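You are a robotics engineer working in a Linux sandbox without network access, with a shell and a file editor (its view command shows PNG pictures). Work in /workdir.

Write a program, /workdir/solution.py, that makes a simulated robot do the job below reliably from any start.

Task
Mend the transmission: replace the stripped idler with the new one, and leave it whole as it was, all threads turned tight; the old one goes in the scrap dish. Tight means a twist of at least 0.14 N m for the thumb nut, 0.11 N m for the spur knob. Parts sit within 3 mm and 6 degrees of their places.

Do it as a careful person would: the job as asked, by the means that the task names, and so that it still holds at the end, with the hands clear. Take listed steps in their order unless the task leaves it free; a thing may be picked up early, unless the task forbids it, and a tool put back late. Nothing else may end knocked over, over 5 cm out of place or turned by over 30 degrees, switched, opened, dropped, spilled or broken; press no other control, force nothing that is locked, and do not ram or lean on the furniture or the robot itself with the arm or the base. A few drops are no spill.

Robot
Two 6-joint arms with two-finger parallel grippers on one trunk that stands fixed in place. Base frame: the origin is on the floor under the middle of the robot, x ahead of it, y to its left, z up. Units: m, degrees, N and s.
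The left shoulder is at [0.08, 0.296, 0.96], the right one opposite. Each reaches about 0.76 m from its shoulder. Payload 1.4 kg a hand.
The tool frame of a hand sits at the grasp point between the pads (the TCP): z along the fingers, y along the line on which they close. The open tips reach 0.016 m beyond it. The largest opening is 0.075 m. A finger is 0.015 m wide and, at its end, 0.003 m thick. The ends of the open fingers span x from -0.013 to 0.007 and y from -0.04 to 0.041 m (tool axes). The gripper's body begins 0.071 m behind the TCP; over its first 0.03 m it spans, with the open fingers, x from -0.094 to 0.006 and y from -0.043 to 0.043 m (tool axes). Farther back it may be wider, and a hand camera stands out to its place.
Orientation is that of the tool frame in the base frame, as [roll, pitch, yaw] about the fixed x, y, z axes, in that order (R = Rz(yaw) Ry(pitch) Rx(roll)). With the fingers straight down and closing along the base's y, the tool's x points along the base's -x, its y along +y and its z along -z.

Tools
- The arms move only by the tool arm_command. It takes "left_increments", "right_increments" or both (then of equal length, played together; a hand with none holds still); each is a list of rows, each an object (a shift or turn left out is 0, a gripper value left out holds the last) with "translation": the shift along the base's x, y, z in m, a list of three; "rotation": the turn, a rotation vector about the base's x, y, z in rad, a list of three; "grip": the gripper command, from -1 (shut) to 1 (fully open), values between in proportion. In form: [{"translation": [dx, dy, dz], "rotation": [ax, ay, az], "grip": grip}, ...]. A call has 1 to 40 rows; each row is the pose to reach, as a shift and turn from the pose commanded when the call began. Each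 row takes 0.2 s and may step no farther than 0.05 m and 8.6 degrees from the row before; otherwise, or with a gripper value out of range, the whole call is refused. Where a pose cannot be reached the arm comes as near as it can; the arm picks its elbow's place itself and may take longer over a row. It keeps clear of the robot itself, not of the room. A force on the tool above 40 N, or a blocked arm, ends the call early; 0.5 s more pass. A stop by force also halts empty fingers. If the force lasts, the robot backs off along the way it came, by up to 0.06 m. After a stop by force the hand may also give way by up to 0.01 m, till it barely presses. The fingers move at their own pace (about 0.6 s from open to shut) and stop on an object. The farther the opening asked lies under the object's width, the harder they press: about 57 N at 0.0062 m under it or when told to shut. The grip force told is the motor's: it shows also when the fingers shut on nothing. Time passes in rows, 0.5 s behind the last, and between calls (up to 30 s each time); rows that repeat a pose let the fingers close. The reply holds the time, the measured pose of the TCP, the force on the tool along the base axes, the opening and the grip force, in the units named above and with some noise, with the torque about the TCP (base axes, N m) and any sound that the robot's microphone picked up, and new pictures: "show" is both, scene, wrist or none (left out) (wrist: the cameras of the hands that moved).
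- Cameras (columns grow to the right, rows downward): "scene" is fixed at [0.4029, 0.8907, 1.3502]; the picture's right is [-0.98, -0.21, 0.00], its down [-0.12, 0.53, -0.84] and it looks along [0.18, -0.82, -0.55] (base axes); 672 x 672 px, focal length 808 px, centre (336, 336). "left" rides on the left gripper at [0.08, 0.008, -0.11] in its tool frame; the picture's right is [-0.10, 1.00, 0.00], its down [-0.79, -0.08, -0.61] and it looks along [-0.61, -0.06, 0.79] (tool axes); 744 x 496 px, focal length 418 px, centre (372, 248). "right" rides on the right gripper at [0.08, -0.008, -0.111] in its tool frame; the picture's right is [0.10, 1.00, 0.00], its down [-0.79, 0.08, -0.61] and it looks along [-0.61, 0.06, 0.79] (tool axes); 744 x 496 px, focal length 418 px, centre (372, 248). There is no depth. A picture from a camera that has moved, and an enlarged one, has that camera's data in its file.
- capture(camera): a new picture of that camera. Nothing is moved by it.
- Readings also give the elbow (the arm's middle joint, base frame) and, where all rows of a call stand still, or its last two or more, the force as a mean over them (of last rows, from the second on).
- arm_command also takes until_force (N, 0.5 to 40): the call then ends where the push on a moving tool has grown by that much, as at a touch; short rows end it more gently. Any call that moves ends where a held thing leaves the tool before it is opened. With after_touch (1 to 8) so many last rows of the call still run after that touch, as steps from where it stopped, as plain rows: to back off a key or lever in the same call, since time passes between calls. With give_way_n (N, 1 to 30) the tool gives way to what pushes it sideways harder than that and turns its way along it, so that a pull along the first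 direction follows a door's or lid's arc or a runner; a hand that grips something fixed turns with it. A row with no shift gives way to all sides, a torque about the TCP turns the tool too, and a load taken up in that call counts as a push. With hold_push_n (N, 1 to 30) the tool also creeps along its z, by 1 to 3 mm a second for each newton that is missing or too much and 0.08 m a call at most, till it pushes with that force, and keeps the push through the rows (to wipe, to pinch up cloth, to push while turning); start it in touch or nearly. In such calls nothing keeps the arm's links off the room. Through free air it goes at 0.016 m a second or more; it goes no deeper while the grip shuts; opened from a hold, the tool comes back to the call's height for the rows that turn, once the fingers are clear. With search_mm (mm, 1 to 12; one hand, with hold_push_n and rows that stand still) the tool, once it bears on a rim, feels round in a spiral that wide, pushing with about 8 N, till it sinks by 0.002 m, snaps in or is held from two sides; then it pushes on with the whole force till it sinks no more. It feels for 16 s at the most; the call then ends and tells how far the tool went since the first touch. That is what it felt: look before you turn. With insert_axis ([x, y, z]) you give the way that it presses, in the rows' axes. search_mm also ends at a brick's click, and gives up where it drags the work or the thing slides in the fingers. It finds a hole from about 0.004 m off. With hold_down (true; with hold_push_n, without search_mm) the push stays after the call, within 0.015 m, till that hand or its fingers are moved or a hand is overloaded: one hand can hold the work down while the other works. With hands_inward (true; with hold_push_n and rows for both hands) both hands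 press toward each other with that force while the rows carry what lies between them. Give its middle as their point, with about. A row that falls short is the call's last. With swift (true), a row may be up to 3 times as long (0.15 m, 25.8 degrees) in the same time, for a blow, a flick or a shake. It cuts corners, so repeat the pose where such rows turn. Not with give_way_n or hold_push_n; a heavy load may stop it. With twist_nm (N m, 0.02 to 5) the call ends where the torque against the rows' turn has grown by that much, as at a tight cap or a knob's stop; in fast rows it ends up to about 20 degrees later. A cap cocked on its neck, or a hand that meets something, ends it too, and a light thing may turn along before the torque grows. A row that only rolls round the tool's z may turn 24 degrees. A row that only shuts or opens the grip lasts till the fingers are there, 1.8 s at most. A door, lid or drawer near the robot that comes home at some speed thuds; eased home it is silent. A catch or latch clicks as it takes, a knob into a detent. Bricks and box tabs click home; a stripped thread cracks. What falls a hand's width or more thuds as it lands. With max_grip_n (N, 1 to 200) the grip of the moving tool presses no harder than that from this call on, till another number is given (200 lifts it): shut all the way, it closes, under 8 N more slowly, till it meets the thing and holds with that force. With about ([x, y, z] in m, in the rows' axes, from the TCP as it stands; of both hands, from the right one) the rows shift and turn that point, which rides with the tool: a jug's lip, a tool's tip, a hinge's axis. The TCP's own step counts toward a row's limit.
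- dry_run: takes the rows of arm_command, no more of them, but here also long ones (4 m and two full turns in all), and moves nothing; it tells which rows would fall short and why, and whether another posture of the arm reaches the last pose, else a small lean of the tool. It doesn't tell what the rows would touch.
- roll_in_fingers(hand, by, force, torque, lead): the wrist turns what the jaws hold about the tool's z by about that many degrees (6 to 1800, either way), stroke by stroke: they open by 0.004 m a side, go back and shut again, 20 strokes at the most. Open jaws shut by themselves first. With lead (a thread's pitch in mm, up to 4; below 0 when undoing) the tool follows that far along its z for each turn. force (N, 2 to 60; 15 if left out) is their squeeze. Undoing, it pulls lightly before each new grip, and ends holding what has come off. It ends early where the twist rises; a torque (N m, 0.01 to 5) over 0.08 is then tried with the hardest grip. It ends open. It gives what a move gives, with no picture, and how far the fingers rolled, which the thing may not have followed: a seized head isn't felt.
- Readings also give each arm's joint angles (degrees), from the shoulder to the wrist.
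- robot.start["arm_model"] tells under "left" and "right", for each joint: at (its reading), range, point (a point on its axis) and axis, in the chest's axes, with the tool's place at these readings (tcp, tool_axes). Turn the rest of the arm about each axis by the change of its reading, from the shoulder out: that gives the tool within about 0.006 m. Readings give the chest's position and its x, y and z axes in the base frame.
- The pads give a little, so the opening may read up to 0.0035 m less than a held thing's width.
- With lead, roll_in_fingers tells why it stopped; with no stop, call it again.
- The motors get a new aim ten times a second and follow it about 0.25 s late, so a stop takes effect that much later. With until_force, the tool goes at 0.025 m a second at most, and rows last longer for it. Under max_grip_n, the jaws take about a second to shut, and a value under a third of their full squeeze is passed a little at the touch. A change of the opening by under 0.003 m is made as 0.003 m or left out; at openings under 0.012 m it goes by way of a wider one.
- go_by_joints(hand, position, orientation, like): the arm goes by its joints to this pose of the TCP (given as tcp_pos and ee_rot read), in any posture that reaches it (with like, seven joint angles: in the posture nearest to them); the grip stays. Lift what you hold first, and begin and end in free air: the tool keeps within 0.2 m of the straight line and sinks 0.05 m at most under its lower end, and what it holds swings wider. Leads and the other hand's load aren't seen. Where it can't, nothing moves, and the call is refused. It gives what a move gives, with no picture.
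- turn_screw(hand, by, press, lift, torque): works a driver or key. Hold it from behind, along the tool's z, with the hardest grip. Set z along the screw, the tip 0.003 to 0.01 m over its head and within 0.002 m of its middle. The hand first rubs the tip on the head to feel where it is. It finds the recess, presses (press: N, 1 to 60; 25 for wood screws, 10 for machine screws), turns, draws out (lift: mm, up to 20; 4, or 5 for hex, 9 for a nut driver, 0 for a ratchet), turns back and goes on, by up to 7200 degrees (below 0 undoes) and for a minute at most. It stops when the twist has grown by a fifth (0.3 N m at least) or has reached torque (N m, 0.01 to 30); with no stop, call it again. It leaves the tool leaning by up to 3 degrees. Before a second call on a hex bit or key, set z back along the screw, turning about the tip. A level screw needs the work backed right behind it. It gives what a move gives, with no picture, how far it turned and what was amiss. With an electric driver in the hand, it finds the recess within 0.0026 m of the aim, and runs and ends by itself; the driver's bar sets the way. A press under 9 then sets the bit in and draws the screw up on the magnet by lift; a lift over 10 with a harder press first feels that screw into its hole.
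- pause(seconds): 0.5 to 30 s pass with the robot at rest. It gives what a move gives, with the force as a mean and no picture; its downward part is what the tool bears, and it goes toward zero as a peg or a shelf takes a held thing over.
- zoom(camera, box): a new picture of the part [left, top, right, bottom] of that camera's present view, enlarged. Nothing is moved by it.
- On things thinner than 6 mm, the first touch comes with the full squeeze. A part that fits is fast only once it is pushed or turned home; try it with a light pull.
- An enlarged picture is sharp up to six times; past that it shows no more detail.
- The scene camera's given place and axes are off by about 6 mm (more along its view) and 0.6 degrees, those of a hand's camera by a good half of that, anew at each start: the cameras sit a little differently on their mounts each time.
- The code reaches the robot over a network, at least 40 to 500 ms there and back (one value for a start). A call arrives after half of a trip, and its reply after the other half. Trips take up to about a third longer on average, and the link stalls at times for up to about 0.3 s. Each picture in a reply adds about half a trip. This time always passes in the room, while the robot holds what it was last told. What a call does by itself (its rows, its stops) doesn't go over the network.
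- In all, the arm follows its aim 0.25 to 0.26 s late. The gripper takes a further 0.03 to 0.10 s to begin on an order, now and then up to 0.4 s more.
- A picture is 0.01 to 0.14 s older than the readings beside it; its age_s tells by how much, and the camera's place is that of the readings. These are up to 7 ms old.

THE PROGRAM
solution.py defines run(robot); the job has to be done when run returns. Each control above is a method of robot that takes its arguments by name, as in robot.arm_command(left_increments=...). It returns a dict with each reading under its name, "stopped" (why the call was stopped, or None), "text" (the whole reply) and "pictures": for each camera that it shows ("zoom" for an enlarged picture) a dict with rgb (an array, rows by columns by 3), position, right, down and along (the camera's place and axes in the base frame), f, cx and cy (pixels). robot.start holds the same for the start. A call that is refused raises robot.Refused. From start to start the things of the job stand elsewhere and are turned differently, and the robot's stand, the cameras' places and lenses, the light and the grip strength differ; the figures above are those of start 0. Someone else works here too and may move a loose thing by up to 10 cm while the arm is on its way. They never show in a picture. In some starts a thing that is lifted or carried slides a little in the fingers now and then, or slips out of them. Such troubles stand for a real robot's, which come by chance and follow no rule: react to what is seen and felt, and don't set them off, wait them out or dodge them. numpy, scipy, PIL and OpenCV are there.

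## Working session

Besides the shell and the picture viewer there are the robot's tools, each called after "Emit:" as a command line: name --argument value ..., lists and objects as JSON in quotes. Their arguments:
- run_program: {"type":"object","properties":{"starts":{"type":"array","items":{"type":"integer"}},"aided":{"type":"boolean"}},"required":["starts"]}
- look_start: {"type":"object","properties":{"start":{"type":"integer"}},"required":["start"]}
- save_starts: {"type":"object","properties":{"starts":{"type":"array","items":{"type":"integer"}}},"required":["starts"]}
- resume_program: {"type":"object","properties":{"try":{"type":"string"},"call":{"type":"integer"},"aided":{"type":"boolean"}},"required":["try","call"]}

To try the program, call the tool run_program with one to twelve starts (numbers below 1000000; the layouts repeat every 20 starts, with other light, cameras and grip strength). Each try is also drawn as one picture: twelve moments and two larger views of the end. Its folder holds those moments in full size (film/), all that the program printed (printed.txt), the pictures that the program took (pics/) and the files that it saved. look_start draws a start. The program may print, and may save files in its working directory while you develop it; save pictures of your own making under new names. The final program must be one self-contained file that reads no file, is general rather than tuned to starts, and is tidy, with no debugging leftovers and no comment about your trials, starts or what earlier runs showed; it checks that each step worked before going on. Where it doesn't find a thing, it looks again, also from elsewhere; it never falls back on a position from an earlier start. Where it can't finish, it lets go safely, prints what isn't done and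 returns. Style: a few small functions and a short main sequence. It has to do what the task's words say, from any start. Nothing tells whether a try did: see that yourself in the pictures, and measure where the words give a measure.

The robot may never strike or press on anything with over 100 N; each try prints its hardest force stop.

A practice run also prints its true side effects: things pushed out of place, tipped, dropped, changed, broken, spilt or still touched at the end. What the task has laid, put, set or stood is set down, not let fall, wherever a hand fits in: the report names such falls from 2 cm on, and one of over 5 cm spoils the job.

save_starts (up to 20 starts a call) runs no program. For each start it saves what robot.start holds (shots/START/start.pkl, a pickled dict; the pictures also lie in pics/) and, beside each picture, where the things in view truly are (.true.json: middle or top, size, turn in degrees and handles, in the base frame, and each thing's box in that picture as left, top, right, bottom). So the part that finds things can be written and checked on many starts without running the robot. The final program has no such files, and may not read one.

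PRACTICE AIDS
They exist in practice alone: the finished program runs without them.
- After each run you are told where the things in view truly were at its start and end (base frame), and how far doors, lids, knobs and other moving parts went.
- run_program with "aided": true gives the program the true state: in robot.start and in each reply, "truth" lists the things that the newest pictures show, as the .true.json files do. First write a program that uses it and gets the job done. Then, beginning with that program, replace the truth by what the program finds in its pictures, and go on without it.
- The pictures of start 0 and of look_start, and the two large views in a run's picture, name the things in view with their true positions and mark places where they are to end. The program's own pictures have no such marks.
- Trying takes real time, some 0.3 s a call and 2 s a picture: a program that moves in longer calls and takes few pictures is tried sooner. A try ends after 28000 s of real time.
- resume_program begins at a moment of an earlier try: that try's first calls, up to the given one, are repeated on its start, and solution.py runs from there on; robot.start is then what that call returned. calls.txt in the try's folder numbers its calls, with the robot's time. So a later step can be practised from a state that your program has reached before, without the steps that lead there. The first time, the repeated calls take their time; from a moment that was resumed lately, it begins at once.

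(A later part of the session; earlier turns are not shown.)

```bash
cd /workdir && sed -n 1000,1510p solution.py
```

```text
        return turn_over(bench, part)
    arm, arm.lean, hand = choices[0]
    travel(use(bench, arm), shifted(hand, 0.03 * Z), part.opening)
    place = inspect(arm, part, part.place, (4 * MM, 0.02), 0.012)
    if place is None:
        return search(bench, part)
    yaw = spin_of(hand) + (spin_of(inv(part.place) @ place) if grip_yaws(part) else 0)
    place = levelled(place, place[2, 3])
    close_in(arm, hand_at(apply(place, part.grasp), yaw, arm.lean), part.teeth)
    grip(arm, part, place)
    arm.go(unstretched(arm, shifted(arm.aim, 0.03 * Z)))


def hover(bench, arm, place, yaw):
    """Brings the held part above a place, and gives a picture from there."""
    travel(arm, shifted(carrying(arm, place, yaw), 0.06 * Z))
    check_grip(arm)
    return scan(bench, arm)


def lower(arm, place, yaw):
    """Lowers the held part toward a place until it is borne, and tells whether that was about there."""
    arm.go(shifted(carrying(arm, place, yaw), 0.012 * Z), speed=0.4)
    heights, push = [arm.load[2, 3] - place[2, 3]], arm.push
    while (len(heights) < 4 or heights[-4] - heights[-1] > 2.5 * MM) and heights[-1] > -0.02 and arm.push < push + 11:
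        arm.go(shifted(arm.aim, -4 * MM * Z), speed=0.07)
        heights.append(arm.load[2, 3] - place[2, 3])
    ease(arm)
    return -0.02 < heights[-1] < 0.012


def set_down(arm, place, yaw):
    if not lower(arm, place, yaw):
        raise Mishap(f'the {arm.part.name} did not come to rest where it should')
    arm.part.place = levelled(arm.load, place[2, 3])
    release(arm)


def park(bench, part, takers):
    """Sets the held part on the table, at a place that a last look shows to be bare."""
    arm = use(bench, bench.holder(part))
    for station in tour(bench, np.array([-0.1, 0.2, 0])):
        cell, yaw = parking(bench, arm, part, takers)
        if cell is None:
            scan_at(bench, arm, station, 0.33)
            continue
        hover(bench, arm, pose(GRID[cell]), yaw)
        if room(bench)[cell] > part.radius + 8 * MM:
            return set_down(arm, pose(GRID[cell]), yaw)
    raise Mishap(f'no room was found for the {part.name}')


# ---------------------------------------------------------------- a part that was dropped

PERCHES = np.array([(x, y, 15 if x else 42) for x in (-32, 0, 32) for y in range(-90, 91, 36)]) * MM  # on the gearbox
ALL_LEANS = range(-30, 41, 10)
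MEETING = np.array([0.5, 0, TABLE + 0.25])  # where a part passes from hand to hand, in the base frame


def rests(part):
    """The ways in which a part may have come to lie, as rotations."""
    def tipped(tilts, step):
        return [turn(apply(spin(way), X * np.radians(tilt))) for way, tilt in product(range(0, 360, step), tilts)]
    if part.oblong:
        return [tip @ spin(spin_of(part.place) + yaw)[:3, :3]
                for yaw, tip in product(range(-90, 90, 18), [np.eye(3), *tipped([30], 45)])]
    return [np.eye(3), turn(X * np.pi), *tipped(part.tilts, 30)]


def rested(bench, eye, part, place):
    """The pose, near this one along the line of sight, in which the part rests on the table or the gearbox, or None."""
    def is_free(place):
        points = apply(place, [part.middle, *part.corners])
        return points[:, 2].min() > 0 and not any(solid.covers(points, -MM) for solid in solids)
    if abs(place[2, 2]) < 0.95 and apply(place, part.middle)[2] > 0.04 and not part.oblong:
        return None  # a round part on its side would roll off from up there
    solids, ray, doubt = bench.gearbox(), apply(place, part.middle) - eye, max(0.25 * MM / part.radius, 6 * MM)
    places = [shifted(place, ray * rise / ray[2]) for rise in np.arange(-doubt, doubt, MM)]
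    resting = [upper for under, upper in zip(places, places[1:]) if is_free(upper) and not is_free(under)]
    perched = part.oblong and norm(place[:2, 3]) < 0.15 and is_free(place)
    return min(resting, key=lambda other: norm(other - place), default=place if perched else None)


def make_out(bench, arm, part, guesses, least=18, ranges=(0.6,)):
    """Yields poses near the guesses in which the part may lie, each with how much of a new picture it explains."""
    picture = arm.look(apply(guesses[0], part.middle), 8 * part.radius)
    hide_lookalikes(bench, picture, part)
    for place, first in product(guesses, ranges):
        for reach in (first, 0.1):
            place, share = locate(picture, part.solids, [place], (0.01, 0.3), reach * part.radius, SHINY)
        score = (share - 0.4) * len(seen_edges(picture, inv(picture.pose) @ place, part.solids, SHINY))
        if share > 0.55 and score > least:
            yield place, score


def hints(bench, picture, part):
    """Yields points at which a dropped part may show: by its shape on the gearbox, elsewhere by its colour."""
    yield from (apply(part.seat, part.middle) + side * Y for side in ((0, -0.07, 0.07) if part.oblong else (0,)))
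    for perch in [] if part.oblong else PERCHES:
        guesses = [pose(perch, rest) @ pose(-part.middle) for rest in rests(part)[:2]]
        place, share = locate(picture, part.solids, guesses, (0.01, 0.05), 0.022, SHINY)
        if share > 0.65:
            yield apply(place, part.middle)
    hide_lookalikes(bench, picture, part)
    for solid in bench.gearbox() if part.colour in (WHITE, BLACK) else []:
        hide(picture, solid.corners())
    yield from (point + 0.01 * Z for point in blobs(picture, part.colour, 0.01, part.radius, False) if point[0] < 0.1)


def spot_dropped(bench, arm, picture, part):
    """Notes where the picture shows a part, on its post or lying anyhow, and tells whether it does."""
    tint, fits = (picture.colours() == part.colour).astype(np.float32), []
    for point in hints(bench, picture, part):
        ray = (point - picture.pose[:3, 3]) / (point - picture.pose[:3, 3])[2]
        guesses = [pose(point + rise * ray, rest) @ pose(-part.middle) for rise in (0, 0.02) for rest in rests(part)]
        for seen, score in make_out(bench, arm, part, guesses, 70 if part.oblong else 18):
            inner = picture.project(apply(inv(picture.pose) @ seen, [(part.corners + part.middle) / 2]))
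            place = rested(bench, picture.pose[:3, 3], part, seen)
            if place is not None and picture.sample(tint, inner).mean() > 0.3:
                fits.append((place, score * (1 + 0.25 * place[:2, 2] @ part.place[:2, 2])))
    part.place = max(fits, key=lambda found: found[1], default=[part.place])[0]
    return bool(fits)


def is_capsized(part):
    return isinstance(part, Cover) and tilt_of(part.place) > 90


def shows_hollow(arm, cover):
    """Whether the cover is darker inside its rim than on its ears, as it is when it lies upside down."""
    def lightness(points):
        pixels = picture.project(apply(inv(picture.pose) @ cover.place, points))
        return np.median(picture.sample(picture.features[..., 0], pixels[None, picture.shows(pixels)]))
    picture = arm.look(apply(cover.place, cover.middle), cover.radius)
    return lightness(cover.inside) < 0.83 * lightness(cover.ears)


def body_grip(part, yaw, lean):
    """The tool's pose that has the pads on the widest of a part, however that lies."""
    return raised(hand_at(apply(part.place, part.middle), yaw, lean), 10 * MM)


def best_turn(bench, part, opening):
    """An arm, a yaw and a lean to take the part with, and the lean that then has it nearest to upright or level."""
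    def badness(plan):
        yaw, lean, then = plan
        held = inv(body_grip(part, yaw, lean)) @ part.place
        askew, strain = abs(held[1, 2]) * norm(held[1, :2]), abs(lean - 20) + abs(then - 20) + abs(yaw) / 3
        return abs(tilt_of(body_grip(part, yaw, then) @ held) - 180 * is_capsized(part)) + 100 * askew + 0.1 * strain
    yaws = [(spin_of(part.place) + side) % 360 - 180 for side in (90, 270)] if part.oblong else range(-120, 121, 10)
    plans = [min(product([yaw], [lean], ALL_LEANS), key=badness) for yaw in yaws for lean in ALL_LEANS]
    solids = bench.solids(part, bench.dish)
    for slack, (yaw, lean, then), arm in product((0, 0.008, 0.025), sorted(plans, key=badness), bench.arms):
        hand = body_grip(part, yaw, lean)
        if is_clear(arm, shifted(hand, slack * Z), opening, solids) and can_work(arm, hand):
            return arm, yaw, lean, then
    raise Mishap(f'the {part.name} is out of reach')


def cradle(arm, part, held):
    """Notes a part that sits anyhow in the fingers as held by what it would stand on. Gives its pose on that foot."""
    hand = hand_at(np.zeros(3), 0, arm.lean)
    lying = hand @ held
    foot = levelled(lying @ pose(part.middle), apply(lying, part.corners)[:, 2].min())
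    arm.part, arm.held = part, inv(hand) @ foot
    return inv(foot) @ lying


def drawn_back(hand, by=0.07):
    return hand @ pose(-by * Z)


def pass_on(giver, taker, hand, place):
    """Has the taker grip, with its tool at about this pose, what the giver holds out. Gives its pose in the hand."""
    part = giver.part
    taker.go(drawn_back(hand))
    seen, share = locate(taker.look(), part.solids, [place], (6 * MM, 0.06), 0.02, SHINY)
    if share > 0.55:
        hand, place = shifted(hand, apply(seen, part.middle) - apply(place, part.middle)), seen
    taker.go(drawn_back(hand, 0.04))
    taker.settle(drawn_back(hand, 0.04), 2 * MM)
    taker.go(drawn_back(taker.aim, -0.04), speed=0.2)
    grip(taker, part, place)
    giver.part, held = None, taker.held
    cradle(taker, part, held)
    giver.go(OPEN, drawn_back(giver.aim), speed=0.4)
    return held


def roll_over(bench, arm, held):
    """Has the other hand take the cover by its end, roll it half round and give it back. Gives its pose in the hand."""
    cover, (helper, side) = arm.part, (bench.right, 1) if arm is bench.left else (bench.left, -1)
    frame = inv(arm.box) @ pose(MEETING) @ spin(-125 * side) @ pose(rotation=turn(side * X * np.pi / 2))
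    ready = {one: inv(arm.box) @ hand_at(MEETING + (-0.1, 0.2 * way, 0), -30 * way, 20)
             for one, way in zip(bench.arms, (1, -1))}
    travel(arm, ready[arm])
    try:
        travel(helper, ready[helper], OPEN)
        arm.go(frame @ hand_at(np.zeros(3), 0, arm.lean))
        place = arm.tool @ held
        end = frame @ hand_at(apply(inv(frame) @ place, cover.middle) + 0.031 * X, 180, 90)
        held = pass_on(arm, helper, end, place)
        helper.go(*(end @ spin(side * angle) for angle in range(0, 181, 30)))
        place, arm.lean = helper.tool @ held, 20
        return pass_on(helper, arm, frame @ hand_at(apply(inv(frame) @ place, cover.grasp), 0, arm.lean), place)
    finally:
        bench.active, empty = (helper, arm) if helper.part else (arm, helper)
        empty.go(OPEN, drawn_back(empty.aim, 0.03), ready[empty], speed=0.6)
        rest(empty)
        bench.active.go(ready[bench.active], speed=0.6)


def turn_over(bench, part):
    """Takes a part that is hard to get at, and puts it where there is room, as upright as the hands can get it."""
    opening = min(part.girth + 16 * MM, OPEN)
    arm, yaw, lean, arm.lean = best_turn(bench, part, opening)
    part.dropped = True
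    travel(use(bench, arm), shifted(body_grip(part, yaw, lean), 0.04 * Z), opening)
    fits = list(make_out(bench, arm, part, [part.place], ranges=(0.1, 0.25, 0.6)))
    if not fits:
        raise Mishap(f'the {part.name} does not show from close by')
    part.place = max(fits, key=lambda found: found[1])[0]
    close_in(arm, shifted(body_grip(part, yaw, lean), 4 * MM * Z), on_face=True)
    arm.go(SHUT, max_grip_n=50)
    held = inv(arm.tool) @ part.place
    lying = cradle(arm, part, held)
    lift(arm, CARRY + 0.025, speed=0.3)
    if is_capsized(part):
        lying = cradle(arm, part, roll_over(bench, arm, held))
    park(bench, part, fitters(bench, part))
    part.place = part.place @ lying


def rescue(bench, part):
    """Finds a dropped part, and turns it over unless it stands on its post or on the table."""
    search(bench, part, spot_dropped)
    if part.oblong and shows_hollow(bench.active, part):
        part.place = part.place @ pose(part.middle, turn(Y * np.pi)) @ pose(-part.middle)
    tilt = tilt_of(part.place)
    if tilt < 12 and norm(gap(part.seat, part.place)[:2]) < 5 * MM:
        part.place, part.fitted, part.dropped = shifted(part.seat, Z * max(above_seat(part), 2 * PLAY)), True, False
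    elif tilt < 12 and part.place[2, 3] < 4 * MM:
        part.place, part.dropped = levelled(part.place), False
    elif tilt > 110 and isinstance(part, Spur):
        raise Mishap(f'the {part.name} lies upside down, and is too flat to be turned over')
    else:
        turn_over(bench, part)


# ---------------------------------------------------------------- taking off

PITCH, THREAD = 1 * MM, 6 * MM
PLAY = 2.5 * MM  # a part that seems no higher than this above its seat is on it


def above_seat(part):
    return part.place[2, 3] - part.seat[2, 3]


def look_at_post(bench, arm, part):
    """Tells whether a fitted part shows on its post, and notes how high it sits."""
    sight(bench, arm)
    for guess in (part.place, *(shifted(part.seat, rise * MM * Z) for rise in (0, 7, 14, 21))):
        place = inspect(arm, part, guess, (2 * MM, 0.02), 5 * MM, GREY, SHAFT if isinstance(part, Idler) else ())
        if place is not None and norm(gap(part.seat, place)[:2]) < 5 * MM:
            eye = (arm.tool @ arm.lens)[:3, 3]
            ray, post = apply(place, part.height * Z) - eye, part.seat[:3, 3] - eye
            height = ray[2] * (post[:2] @ ray[:2]) / (ray[:2] @ ray[:2]) - post[2] - part.height
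            part.place = shifted(part.seat, Z * (height if height > PLAY else 0))
            return True
    return False


def take_hold(bench, part, way):
    """Grips a fitted part, ready to turn it left (way 1) or right (-1). Gives the arm and the turn's end yaws."""
    arm, lean = fitters(bench, part)[0]
    use(bench, arm).lean = lean
    yaws = (seat_yaws(arm, lean, part) or part.yaws)[::way]
    travel(arm, hand_at(apply(part.place, part.grasp) + 0.025 * Z, yaws[0], lean), part.opening)
    seen = look_at_post(bench, arm, part)
    close_in(arm, hand_at(apply(part.place, part.grasp), yaws[0], lean), part.teeth)
    part.fitted = seen
    grip(arm, part, part.place)
    part.fitted = True
    return arm, yaws[0], yaws[-1]


def arc(point, start, end, lean):
    return [hand_at(point, yaw, lean) for yaw in np.linspace(start, end, int(abs(end - start) / 8) + 2)[1:]]


def stroke(arm, part, first, last, **options):
    """Turns the gripped part along its thread, and tells whether twist_nm ended that."""
    stopped = arm.go(*arc(apply(part.place, part.grasp), first, last, arm.lean), **options)
    height = above_seat(part) + PITCH * (spin_of(arm.tool) - first) / 360
    part.place = shifted(part.seat, Z * np.clip(height, 0, THREAD))
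    return stopped


def swing_back(arm, part, yaw):
    """Opens the fingers, turns them back about the part and grips it again."""
    point, arm.part = apply(part.place, part.grasp), None
    arm.go(arm.aim, arm.aim, part.opening, *arc(point, spin_of(arm.aim), yaw, arm.lean))
    arm.settle(hand_at(point, yaw, arm.lean), 1.5 * MM, tries=3)
    grip(arm, part, part.place)


def comes_off(arm, part):
    """Pulls lightly on the gripped part, and tells whether it follows. If not, it is pressed back."""
    aim = arm.aim
    arm.go(shifted(aim, 8 * MM * Z), press=-6, speed=0.3)
    if (arm.load - part.place)[2, 3] < 7 * MM:
        arm.go(aim, press=4, speed=0.3)
    return (arm.load - part.place)[2, 3] > 3 * MM


def unscrew(arm, part, first, last):
    for _ in range(int(2 * THREAD / PITCH * 360 / (last - first))):
        stroke(arm, part, first, last, press=2)
        if above_seat(part) > THREAD - 0.01 * MM and comes_off(arm, part):
            return
        swing_back(arm, part, first)
    raise Mishap(f'the {part.name} does not come off')


def take_off(bench, part):
    arm, first, last = take_hold(bench, part, 1)
    if part.twist:
        unscrew(arm, part, first, last)
    part.fitted = False
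    arm.go(raised(arm.aim, part.post + part.grasp[2] + 0.01), speed=0.15)
    lift(arm)


def fetch(bench, part, takers):
    """Gets the part into the hand of one of the takers (arm, lean), by way of the table if need be."""
    for _ in range(12):
        arm = bench.holder(part)
        if arm and (arm, arm.lean) in takers and not part.dropped:
            return use(bench, arm)
        if arm:
            park(bench, part, takers)
        elif part.fitted:
            take_off(bench, part)
        elif part.dropped:
            rescue(bench, part)
        else:
            pick(bench, part, takers)
    raise Mishap(f'the {part.name} could not be picked up')


def lay_aside(bench, part):
    takers = fitters(bench, part)
    fetch(bench, part, takers)
    park(bench, part, takers)


def scrap(bench, part):
    dish = bench.dish
    search(bench, dish)
    floor = pose(dish.place[:3, 3] + 4 * MM * Z)
    hands = {(arm, lean): hand for arm, lean, hand in best_stances(bench, [], part, floor[:3, 3], but=dish)}
    if not hands:
        raise Mishap(f'the {dish.name} is out of reach')
    arm = fetch(bench, part, list(hands))
    yaw = spin_of(hands[arm, arm.lean])
    guesses = [dish.place @ spin(angle) for angle in (0, -6, 6)]
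    place, share = locate(hover(bench, arm, floor, yaw), dish.solids, guesses, (6 * MM, 0.04), 0.02)
    if share < 0.55:
        raise Mishap(f'the {dish.name} is no longer where it was')
    set_down(arm, shifted(floor, gap(dish.place, place)[:3]), yaw)
    if inspect(arm, part, part.place, (4 * MM, 0.02), 0.012, RED) is None:
        raise Mishap(f'the {part.name} does not show in the {dish.name}')


# ---------------------------------------------------------------- putting on

def feel_home(bench, arm, hand):
    """Lowers the held part until the tool is at this pose. Where it is borne too early, it feels about in a spiral.

    The part is turned to and fro all the while, so that friction lets it slide.
    """
    part, stuck, height = arm.part, 0, arm.tool[2, 3] - hand[2, 3]
    for k in range(36):
        turns = stuck // 2
        offset = 0.55 * MM * np.sqrt(turns) * np.array([np.cos(2.4 * turns), np.sin(2.4 * turns), 0])
        aim = moved(arm.aim, 0.6 * gap(arm.tool, shifted(hand, offset)))
        aim[2, 3] = arm.tool[2, 3] - (1 if stuck else 5) * MM
        rocking = [turned(aim, arm.load[:3, 3], side * part.rock) for side in (1, -1)]
        arm.go(*rocking, aim, speed=0.1, press=5 if stuck else 0)
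        if part.twist or part.teeth and stuck:
            sight(bench, arm)
        last, height = height, arm.tool[2, 3] - hand[2, 3]
        if last - height < MM:
            if stuck and height < 2 * MM and norm(gap(arm.tool, hand)[:2]) < 3.5 * MM:
                arm.go(aim)
                return
            stuck += 1
    raise Mishap(f'the {part.name} does not go home')


def put_on(bench, part):
    arm = fetch(bench, part, fitters(bench, part))
    yaws = seat_yaws(arm, arm.lean, part) or part.yaws
    home = shifted(part.seat, THREAD * Z) if part.twist else part.seat

    def over(height, aside=0.):
        return carrying(arm, shifted(home, (0, aside, height - home[2, 3])), yaws[len(yaws) // 2], part.period)
    beside = [hand for side in (-1, 1) if part.oblong and arm.reaches(hand := shifted(over(0.085), side * 0.07 * X))]
    for hand in (*beside[:1], over(0.085)):  # from right above, the cover hides the gearbox
        travel(arm, hand)
        sight(bench, arm)
    if not check_grip(arm):
        park(bench, part, fitters(bench, part))
        raise Mishap(f'the {part.name} did not sit well in the fingers')
    if isinstance(part, Idler):  # on its way down it has to pass the shaft
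        arm.go(over(0.06, -2.5 * MM))
        arm.settle(over(0.06, -2.5 * MM), 1.5 * MM)
    arm.go(shifted(arm.aim, Z * (part.post + 6 * MM - arm.load[2, 3])), speed=0.15)
    (glimpse if part.oblong else sight)(bench, arm)
    arm.settle(over(part.post + 4 * MM))
    feel_home(bench, arm, over(home[2, 3]))
    part.fitted, part.place = True, home
    release(arm)
    if not look_at_post(bench, arm, part):
        part.place = shifted(home, 2 * PLAY * Z)
    if not is_on(part):
        raise Mishap(f'the {part.name} is not on its seat')


def is_on(part):
    return part.fitted and above_seat(part) < PLAY + (THREAD if part.twist else 0)


def tighten(bench, part):
    """Turns a part down its thread until it has borne its twist in two strokes running."""
    arm, first, last = take_hold(bench, part, -1)
    stops = 0
    for _ in range(int(2 * THREAD / PITCH * 360 / (first - last))):
        stops = stops + 1 if stroke(arm, part, first, last, press=3, twist_nm=part.twist) else 0
        if stops == 2:
            break
        swing_back(arm, part, first)
    release(arm)
    if stops < 2 or not look_at_post(bench, arm, part) or above_seat(part) > PLAY:
        raise Mishap(f'the {part.name} does not get tight on its seat')


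def refit(bench, part):
    if not is_on(part):
        put_on(bench, part)
    if part.twist:
        tighten(bench, part)


# ---------------------------------------------------------------- the job

def recover(bench):
    """Lifts the hand clear after a mishap. A loose part that it still holds stays in it."""
    arm, part = bench.active, bench.active.part
    if part and not part.fitted and arm.is_empty():
        part.place, part.dropped, arm.part = levelled(arm.load), True, None
    if not arm.part or part.fitted:
        arm.part = None
        arm.go(np.clip(arm.width + 0.012, 0.02, OPEN))
    lift(arm)
    arm.anchor()


def attempt(bench, step, *things, tries=7):
    """Runs a step, anew after each mishap, and tells whether it worked."""
    for again in range(tries):
        try:
            if again:
                recover(bench)
            step(bench, *things)
            return True
        except Exception as mishap:  # a refused call, or a picture that makes no sense, is a mishap too
            print(f'Trouble: {mishap}')
    return False


def withdraw(bench):
    """Sets down what is still held, and takes the hands clear."""
    arm = bench.active
    if arm.part and not attempt(bench, park, arm.part, [(arm, arm.lean)], tries=2):
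        lower(arm, levelled(arm.load), spin_of(arm.aim))
        release(arm)
    rest(arm)


def plan(bench):
    knob, spur, left_nut, right_nut, cover, old, new = bench.parts
    return [('find the gearbox', find_gearbox), ('look over the table', survey),
            *((f'find the {thing.name}', search, thing) for thing in (new, bench.dish)),
            *((f'take off the {part.name}', lay_aside, part) for part in (knob, spur, left_nut, right_nut, cover)),
            (f'scrap the {old.name}', scrap, old),
            *((f'fit the {part.name}', refit, part) for part in (new, cover, left_nut, right_nut, spur, knob))]


def run(robot):
    bench = Bench(robot)
    steps = plan(bench)
    for done, (_, step, *things) in enumerate(steps):
        if not attempt(bench, step, *things):
            print('Not done:', ', '.join(name for name, *_ in steps[done:]))
            attempt(bench, recover, tries=1)
            break
    attempt(bench, withdraw)
```

View /workdir/runs/073_start172/film.png

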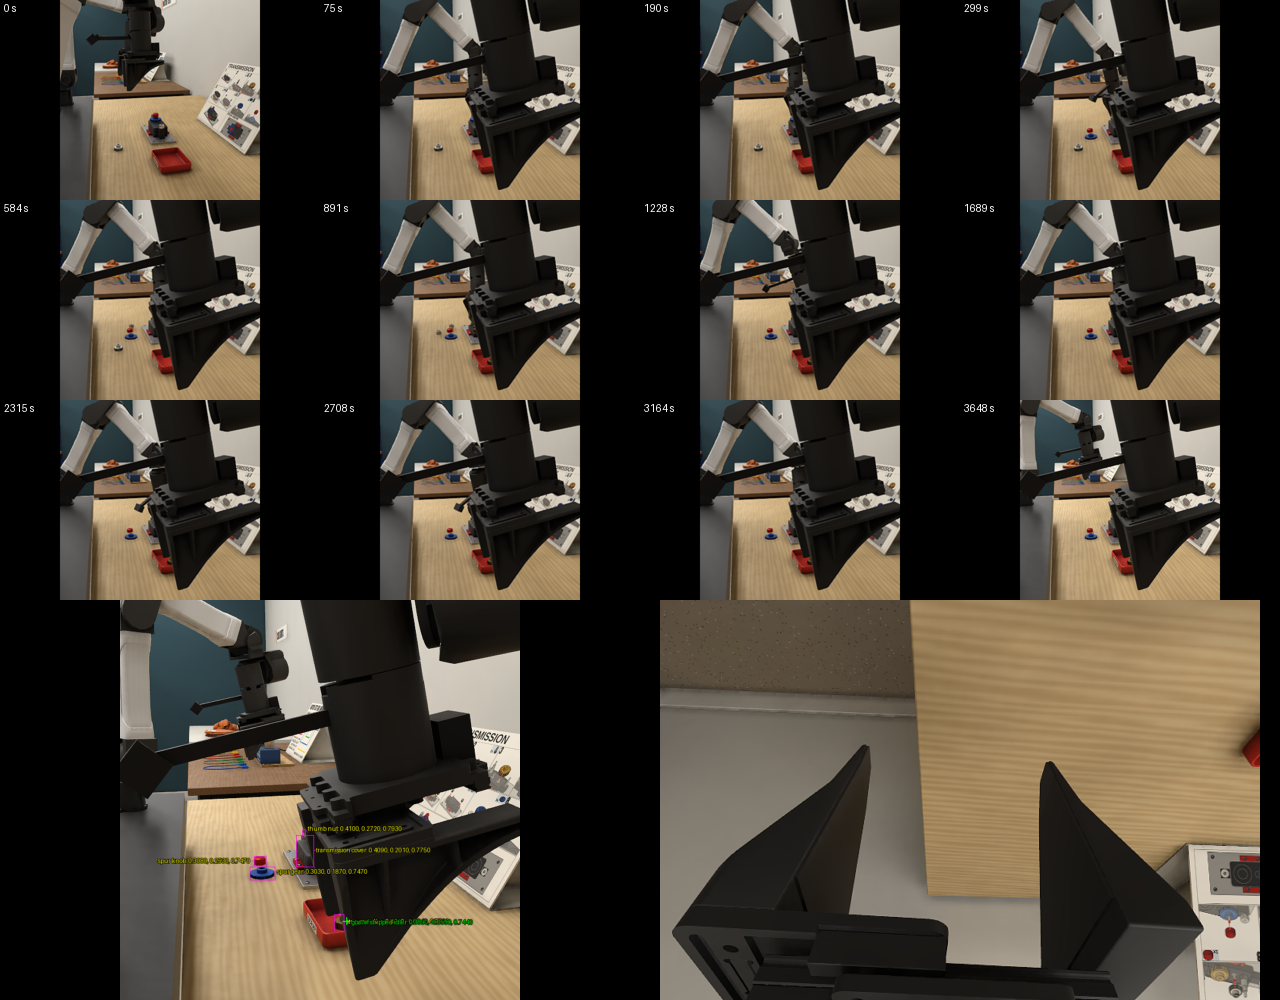

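```bash
cd /workdir && ls runs/073_start172/pics | grep png | tr '\n' ' '; echo; head -c 1500 runs/073_start172/calls.txt; echo; grep -n "go_by_joints" runs/073_start172/calls.txt | cut -c1-120; cat dev/sheet.py; cat mk.py; cat dev/main.py; cat dev/trace.py
```

```text
000_left.png 000_right.png 000_scene.png 004_left.png 006_left.png 009_left.png 011_left.png 014_left.png 018_right.png 020_right.png 023_right.png 025_right.png 027_right.png 029_zoom.png 031_right.png 035_left.png 036_zoom.png 1040_left.png 1041_zoom.png 113_zoom.png 114_left.png 1153_left.png 1154_zoom.png 126_left.png 1273_left.png 1274_zoom.png 127_zoom.png 138_zoom.png 139_left.png 151_left.png 152_zoom.png 223_zoom.png 224_left.png 236_left.png 237_zoom.png 306_left.png 307_zoom.png 308_zoom.png 309_zoom.png 310_zoom.png 311_zoom.png 320_zoom.png 322_left.png 323_zoom.png 325_zoom.png 334_zoom.png 335_left.png 346_left.png 347_zoom.png 358_zoom.png 359_left.png 361_zoom.png 362_left.png 364_zoom.png 365_left.png 377_left.png 379_left.png 380_zoom.png 396_zoom.png 397_left.png 408_zoom.png 411_zoom.png 421_zoom.png 422_left.png 434_zoom.png 442_left.png 443_zoom.png 447_left.png 460_left.png 464_left.png 465_zoom.png 467_zoom.png 475_left.png 477_left.png 479_left.png 480_zoom.png 482_left.png 509_left.png 510_zoom.png 512_zoom.png 522_left.png 523_zoom.png 525_left.png 530_left.png 532_left.png 534_left.png 537_left.png 541_left.png 543_left.png 544_zoom.png 546_left.png 547_zoom.png 617_left.png 618_zoom.png 620_zoom.png 636_left.png 637_zoom.png 639_zoom.png 640_left.png 655_zoom.png 663_left.png 664_zoom.png 666_left.png 669_left.png 671_left.png 673_left.png 675_left.png 677_left.png 679_left.png 683_left.png 684_zoom.png 685_zoom.png 687_left.png 688_zoom.png 805_left.png 806_zoom.png 919_left.png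 920_zoom.png 
1 3.7 s arm_command
2 5.6 s arm_command
3 5.8 s capture
4 10.2 s arm_command
5 10.4 s capture
6 12.8 s arm_command
7 13.0 s capture
8 15.4 s arm_command
9 15.6 s capture
10 18.5 s arm_command
11 18.7 s capture
12 22.3 s arm_command
13 25.8 s arm_command
14 26.0 s capture
15 28.4 s arm_command
16 28.6 s capture
17 31.0 s arm_command
18 31.2 s capture
19 33.5 s arm_command
20 33.7 s capture
21 36.0 s arm_command
22 36.2 s capture
23 36.7 s zoom
24 39.0 s arm_command
25 39.2 s capture
26 43.7 s arm_command
27 47.7 s arm_command
28 47.9 s capture
29 48.5 s zoom
30 49.6 s arm_command
31 50.5 s arm_command
32 51.9 s arm_command
33 52.8 s arm_command
34 54.1 s arm_command
35 58.2 s arm_command
36 63.3 s arm_command
37 64.8 s arm_command
38 68.9 s arm_command
39 73.9 s arm_command
40 75.4 s arm_command
41 79.5 s arm_command
42 84.5 s arm_command
43 85.8 s arm_command
44 89.9 s arm_command
45 94.9 s arm_command
46 96.2 s arm_command
47 100.5 s arm_command
48 105.5 s arm_command
49 106.8 s arm_command
50 111.0 s arm_command
51 115.9 s arm_command
52 117.2 s arm_command
53 121.4 s arm_command
54 126.3 s arm_command
55 127.7 s arm_command
56 131.8 s arm_command
57 136.8 s arm_command
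58 138.3 s arm_command
59 142.5 s arm_command
60 147.5 s arm_command
61 148.4 s arm_command
62 149.7 s arm_command
63 153.9 s arm_command
64 158.8 s arm_command
65 160.2 s arm_command
66 164.3 s arm_command
67 169.3 s arm_command
68 170.6 s arm_command
69 174.7 s arm_command
70 179.7 s arm_command
71 181.2 s
258:258 656.5 s go_by_joints
272:272 671.0 s go_by_joints
596:596 1216.7 s go_by_joints
740:740 1651.0 s go_by_joints
850:850 2049.2 s go_by_joints
967:967 2452.3 s go_by_joints
1078:1078 2845.8 s go_by_joints
1195:1195 3249.0 s go_by_joints
1307:1307 3644.4 s go_by_joints
import sys
from PIL import Image, ImageDraw
d,cols,w=sys.argv[1],int(sys.argv[2]),int(sys.argv[3]); names=sys.argv[4:]
import glob
h=w*2//3; rows=-(-len(names)//cols); S=Image.new('RGB',(cols*w,rows*h))
for i,n in enumerate(names):
    im=Image.open(glob.glob(f'{d}/pics/{n}_*.png')[0]).convert('RGB').resize((w,h)); ImageDraw.Draw(im).text((4,4),n,fill=(255,255,0)); S.paste(im,(i%cols*w,i//cols*h))
S.save('/workdir/sheet.png')
"""mk.py main.py [run call]: builds solution.py for development; mk.py final: the tidy one"""
import sys,pickle,glob,base64,zlib,py_compile
R=lambda f:open(f'/workdir/dev/{f}').read()
main=sys.argv[1]
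body=''.join(R(f) for f in ('vis.py','things.py','arm.py','job.py'))
if main=='final':
    s=''.join(l for l in (body+R('main.py')).splitlines(True) if not l.rstrip().endswith('# dev'))
else:
    s=body+''.join(R(f) for f in main.split(','))+R('trace.py')
    if len(sys.argv)>2:
        marks=pickle.load(open(glob.glob(f'/workdir/runs/{sys.argv[2]}*/trace.pkl')[0],'rb'))[2]
        m=[m for m in marks if m[1]==int(sys.argv[3])][-1]; print(m[:3])
        s+=f'RESUME=pickle.loads(zlib.decompress(base64.b64decode({base64.b64encode(zlib.compress(m[3]))!r})))\n'
open('/workdir/solution.py','w').write(s); py_compile.compile('/workdir/solution.py',doraise=True)


# ---------------------------------------------------------------- the job

def recover(bench):
    """Lifts the hand clear after a mishap. A loose part that it still holds stays in it."""
    arm, part = bench.active, bench.active.part
    if part and not part.fitted and arm.is_empty():
        part.place, part.dropped, arm.part = levelled(arm.load), True, None
    if not arm.part or part.fitted:
        arm.part = None
        arm.go(np.clip(arm.width + 0.012, 0.02, OPEN))
    lift(arm)
    arm.anchor()


def attempt(bench, step, *things, tries=7):
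    """Runs a step, anew after each mishap, and tells whether it worked."""
    for again in range(tries):
        try:
            if again:
                recover(bench)
                checkpoint(bench, 'recovered')  # dev
            step(bench, *things)
            return True
        except Exception as mishap:  # a refused call, or a picture that makes no sense, is a mishap too
            print(f'Trouble: {mishap}')
            if not isinstance(mishap, Mishap): import sys, traceback; traceback.print_exc(file=sys.stdout); print('Error!', repr(mishap))  # dev
            say('MISHAP', mishap, arm=bench.active)  # dev
            bench.active.look()  # dev
            bench.active.robot.capture(camera='scene')  # dev
            truths('')  # dev
    return False


def withdraw(bench):
    """Sets down what is still held, and takes the hands clear."""
    arm = bench.active
    if arm.part and not attempt(bench, park, arm.part, [(arm, arm.lean)], tries=2):
        lower(arm, levelled(arm.load), spin_of(arm.aim))
        release(arm)
    rest(arm)


def plan(bench):
    knob, spur, left_nut, right_nut, cover, old, new = bench.parts
    return [('find the gearbox', find_gearbox), ('look over the table', survey),
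            *((f'find the {thing.name}', search, thing) for thing in (new, bench.dish)),
            *((f'take off the {part.name}', lay_aside, part) for part in (knob, spur, left_nut, right_nut, cover)),
            (f'scrap the {old.name}', scrap, old),
            *((f'fit the {part.name}', refit, part) for part in (new, cover, left_nut, right_nut, spur, knob))]


def run(robot):
    bench = Bench(robot)
    steps = plan(bench)
    for done, (_, step, *things) in enumerate(steps):
        if skip(bench, done): continue  # dev
        if not attempt(bench, step, *things):
            print('Not done:', ', '.join(name for name, *_ in steps[done:]))
            print('FAILED at step', done)  # dev
            attempt(bench, recover, tries=1)
            break
    attempt(bench, withdraw)


# ---- development aids
import pickle, base64, zlib, time
np.set_printoptions(precision=1,suppress=True,linewidth=200)
TR=[]; NCALL=[0]; STEP=[0]; SPY=[None]; RESUME=None
def trace(kind,**k):
    if k['ground']==SHINY and TR and TR[-1]['call']==NCALL[0]:
        if k['share']>TR[-1]['share']: TR[-1].update(view=k['view'],share=k['share'])
        return
    p=k.pop('picture'); k['png']=cv2.imencode('.png',p.rgb[...,::-1])[1]; k['free']=cv2.imencode('.png',p.free)[1]; k['cam']=(p.f,p.centre,p.pose)
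    k['solids']=[dict(s.__dict__) for s in k['solids']]
    k['kind']=kind;k['call']=NCALL[0];k['step']=STEP[0];TR.append(k)
    g=min(k['guesses'],key=lambda g:norm(turn_of(p.pose@k['view']@inv(g)))); c=k['pivot']
    print(f"[{NCALL[0]}] #{len(TR)-1} n{len(k['solids'])} f{p.f:.0f} share {k['share']:.2f} d",(apply(p.pose@k['view'],c)-apply(g,c))*1e3,np.degrees(turn_of(p.pose@k['view']@inv(g))))
class Spy:
    def __init__(s,r): s.r=r; s.start=r.start; s.Refused=r.Refused; s.log=[]; s.truth={}; s.marks=[]; s.see(r.start)
    def see(s,o):
        if o.get('truth'): s.last=o['truth']
        for t in o.get('truth') or []:
            if 'cover' in t['name'] and 'origin' not in s.truth: s.truth['origin']=np.array([*t['centre'][:2],0.74])
    def __getattr__(s,n):
        f=getattr(s.r,n)
        def g(**k):
            o=f(**k); NCALL[0]+=1; s.see(o)
            s.log.append((NCALL[0],n,k,{a:b for a,b in o.items() if a not in('pictures',)}))
            if o.get('stopped'): print(f'[{NCALL[0]}] STOPPED',o['stopped'])
            for l in o['text'].split('\n'):
                if n not in ('zoom','capture','dry_run') and not l.startswith(('t:','left_','right_','left joints','right joints','chest','stop')): print(f'[{NCALL[0]}] text:',l[:300])
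            return o
        return g
def say(*a,arm=None):
    a=[round(float(x),1) if isinstance(x,(float,np.floating)) else x for x in a]
    if arm is not None:
        r=arm.reply; c=gap(arm.aim,arm.tool); s=arm.side
        a+=[f'| {s[0]} t{r["t"]:.0f} pads',apply(arm.tool,GRASP)*1e3,'lag',c[:3]*1e3,f'{np.degrees(c[5]):.1f} F',np.array(r[s+'_wrist_force']),f'Tz {arm.twist:.2f} w {arm.width*1e3:.1f} sq {r[s+"_grasp_force"]}']
    print(f'[{NCALL[0]}]',*a)
def err(_,thing,place=None):
    s=SPY[0]; place=thing.place if place is None else place
    if 'origin' not in s.truth: return ''
    key={'new idler':'idler','cover':'transmission cover'}.get(thing.name,'thumb nut' if 'nut' in thing.name else thing.name)
    c=apply(place,thing.height/2*Z)
    ts=sorted([t for t in s.last if t['name']==key],key=lambda t:norm(t['centre']-s.truth['origin']-c))
    if not ts: return 'no truth'
    return f"err {(c-(ts[0]['centre']-s.truth['origin']))*1e3} yaw {ts[0]['yaw']} tilt {ts[0]['tilt']}"
def truths(*names):
    s=SPY[0]
    if 'origin' in s.truth: print('   truth',*[f"{t['name']} {(t['centre']-s.truth['origin'])*1e3} {t['yaw']} {t['tilt']};" for t in s.last if 'centre' in t and any(n in t['name'] for n in names)])
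def checkpoint(bench,name):
    s=SPY[0]; things=[*bench.parts,bench.dish]
    arms=[{**{k:v for k,v in vars(a).items() if k not in('robot','part','reply')},'part':a.part and things.index(a.part),'reply':{k:v for k,v in a.reply.items() if k not in('pictures','arm_model')}} for a in bench.arms]
    state=dict(arms=arms,things=[{k:v for k,v in vars(t).items() if k in('fitted','place','seat','dropped')} for t in things],bare=bench.bare,active=bench.arms.index(bench.active),step=STEP[0],call=NCALL[0],truth=s.truth)
    s.marks.append((name,NCALL[0],STEP[0],pickle.dumps(state))); print(f'[{NCALL[0]}] == {name}')
def skip(bench,k):
    if RESUME and k<RESUME['step']: return True
    STEP[0]=k; checkpoint(bench,f'step {k}'); return False
_run,_Bench=run,Bench
def Bench(robot):
    if not RESUME: return _Bench(robot)
    b=_Bench.__new__(_Bench); b.parts,b.dish=make_parts(),Dish('scrap dish'); things=[*b.parts,b.dish]
    for t,d in zip(things,RESUME['things']): vars(t).update(d)
    b.arms=[]
    for d in RESUME['arms']:
        a=Arm.__new__(Arm); vars(a).update(d); a.robot=robot; a.part=None if d['part'] is None else things[d['part']]; b.arms.append(a)
    b.left,b.right=b.arms; b.bare=RESUME['bare']; b.active=b.arms[RESUME['active']]; NCALL[0]=RESUME['call']; robot.truth=RESUME['truth']; robot.last=[]
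    return b
def run(robot):
    s=SPY[0]=Spy(robot)
    import sys,io,traceback
    out=sys.stdout; sys.stdout=io.StringIO()
    try: _run(s)
    except Exception: traceback.print_exc(file=sys.stdout); print('FAILED at step',STEP[0])
    finally:
        txt=sys.stdout.getvalue(); sys.stdout=out; open('log.txt','w').write(txt)
        pickle.dump((TR,s.log,s.marks),open('trace.pkl','wb'))
        print('\n'.join(l.split('|')[0][:100] for l in txt.split('\n') if any(w in l for w in ('MISHAP','FAILED','Error','text:')))[-700:])
```

```bash
cd /workdir && python3 dev/sheet.py runs/073_start172 4 400 306 307 308 309 310 311 320 322 323 325 334 335 617 618 620 636
```

```text
(no output)
```

View /workdir/sheet.png

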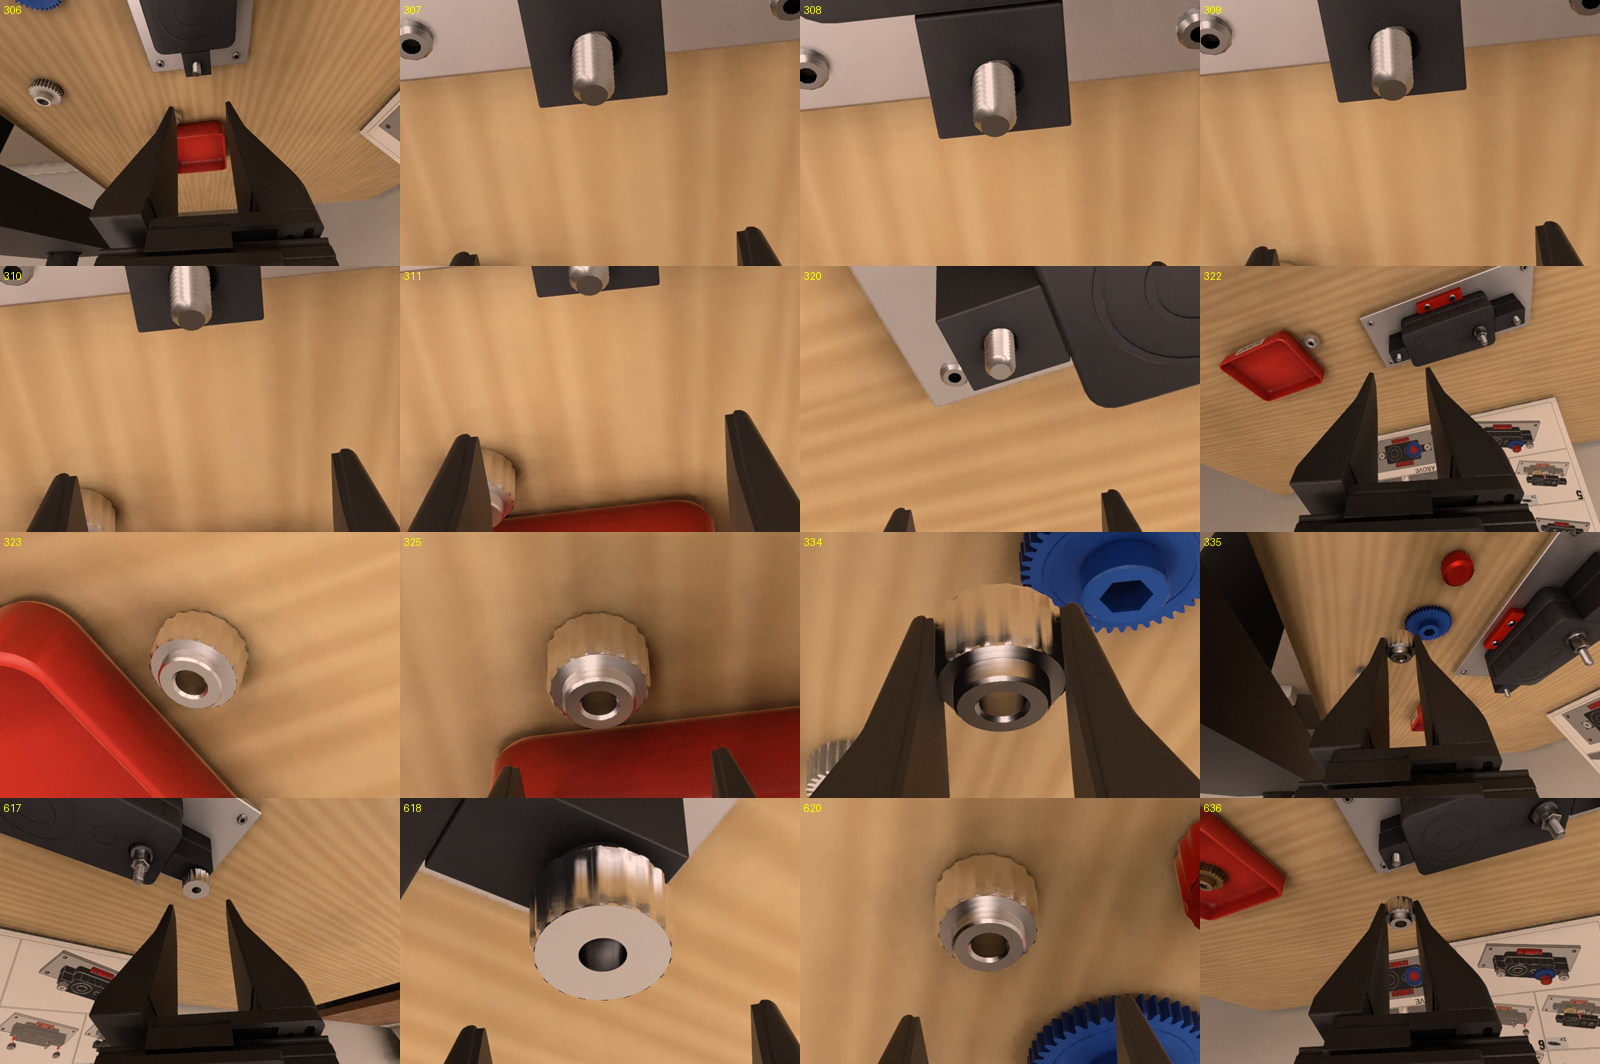

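```bash
cd /workdir && python3 dev/sheet.py runs/073_start172 4 400 236 237 637 639 640 655 663 664 683 684 685 688 805 806 1273 1274; sed -n 195,275p runs/073_start172/calls.txt | tr '\n' ';'; python3 mk.py main.py; cat dev/ed.py; grep -n "def comes_off" -A 45 dev/job.py
```

```text
195 472.7 s arm_command;196 472.9 s capture;197 473.4 s zoom;198 474.5 s arm_command;199 475.4 s arm_command;200 476.7 s arm_command;201 477.7 s arm_command;202 479.0 s arm_command;203 483.1 s arm_command;204 488.0 s arm_command;205 489.4 s arm_command;206 493.6 s arm_command;207 498.5 s arm_command;208 499.9 s arm_command;209 504.0 s arm_command;210 508.9 s arm_command;211 509.9 s arm_command;212 511.2 s arm_command;213 515.3 s arm_command;214 520.3 s arm_command;215 521.8 s arm_command;216 526.0 s arm_command;217 530.7 s arm_command;218 532.0 s arm_command;219 536.2 s arm_command;220 541.1 s arm_command;221 542.0 s arm_command;222 543.4 s arm_command;223 547.5 s arm_command;224 552.5 s arm_command;225 553.8 s arm_command;226 558.1 s arm_command;227 563.0 s arm_command;228 564.4 s arm_command;229 568.5 s arm_command;230 573.5 s arm_command;231 575.0 s arm_command;232 579.1 s arm_command;233 584.1 s arm_command;234 585.4 s arm_command;235 589.5 s arm_command;236 594.5 s arm_command;237 595.8 s arm_command;238 599.9 s arm_command;239 604.9 s arm_command;240 606.4 s arm_command;241 610.6 s arm_command;242 615.3 s arm_command;243 616.6 s arm_command;244 620.8 s arm_command;245 625.8 s arm_command;246 626.7 s arm_command;247 628.0 s arm_command;248 632.1 s arm_command;249 636.9 s arm_command;250 638.4 s arm_command;251 642.6 s arm_command;252 643.9 s arm_command;253 645.2 s arm_command;254 650.6 s arm_command;255 652.1 s arm_command;256 653.2 s arm_command;257 655.5 s arm_command;258 656.5 s go_by_joints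;259 658.8 s arm_command;260 659.0 s capture;261 659.4 s zoom;262 659.8 s zoom;263 660.2 s zoom;264 660.6 s zoom;265 661.0 s zoom;266 662.1 s arm_command;267 663.4 s arm_command;268 664.3 s arm_command;269 666.6 s arm_command;270 667.7 s arm_command;271 670.0 s arm_command;272 671.0 s go_by_joints;273 675.0 s arm_command;274 675.2 s zoom;275 677.4 s arm_command;def sub(f,old,new):
    s=open(f).read(); assert s.count(old)==1,(f,old,s.count(old)); open(f,'w').write(s.replace(old,new))
def between(f,a,b,new):
    s=open(f).read(); i=s.index(a); j=s.index(b,i); open(f,'w').write(s[:i]+new+s[j:])
A,J,T,V,M='dev/arm.py','dev/job.py','dev/things.py','dev/vis.py','dev/main0.py'
710:def comes_off(arm, part):
711-    """Pulls lightly on the gripped part, and tells whether it follows. If not, it is pressed back."""
712-    aim = arm.aim
713-    arm.go(shifted(aim, 8 * MM * Z), press=-6, speed=0.3)
714-    say('pull', (arm.load - part.place)[2, 3] * 1e3, arm=arm)  # dev
715-    if (arm.load - part.place)[2, 3] < 7 * MM:
716-        arm.go(aim, press=4, speed=0.3)
717-        say('back', (arm.load - part.place)[2, 3] * 1e3, arm=arm)  # dev
718-    return (arm.load - part.place)[2, 3] > 3 * MM
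719-
720-
721-def unscrew(arm, part, first, last):
722-    for _ in range(int(2 * THREAD / PITCH * 360 / (last - first))):
723-        stroke(arm, part, first, last, press=2)
724-        if above_seat(part) > THREAD - 0.01 * MM and comes_off(arm, part):
725-            return
726-        swing_back(arm, part, first)
727-    raise Mishap(f'the {part.name} does not come off')
728-
729-
730-def take_off(bench, part):
731-    arm, first, last = take_hold(bench, part, 1)
732-    if part.twist:
733-        unscrew(arm, part, first, last)
734-    part.fitted = False
735-    arm.go(raised(arm.aim, part.post + part.grasp[2] + 0.01), speed=0.15)
736-    lift(arm)
737-
738-
739-def fetch(bench, part, takers):
740-    """Gets the part into the hand of one of the takers (arm, lean), by way of the table if need be."""
741-    for _ in range(12):
742-        arm = bench.holder(part)
743-        if arm and (arm, arm.lean) in takers and not part.dropped:
744-            checkpoint(bench, 'holding ' + part.name)  # dev
745-            return use(bench, arm)
746-        if arm:
747-            park(bench, part, takers)
748-        elif part.fitted:
749-            take_off(bench, part)
750-        elif part.dropped:
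751-            rescue(bench, part)
752-        else:
753-            pick(bench, part, takers)
754-    raise Mishap(f'the {part.name} could not be picked up')
755-
```

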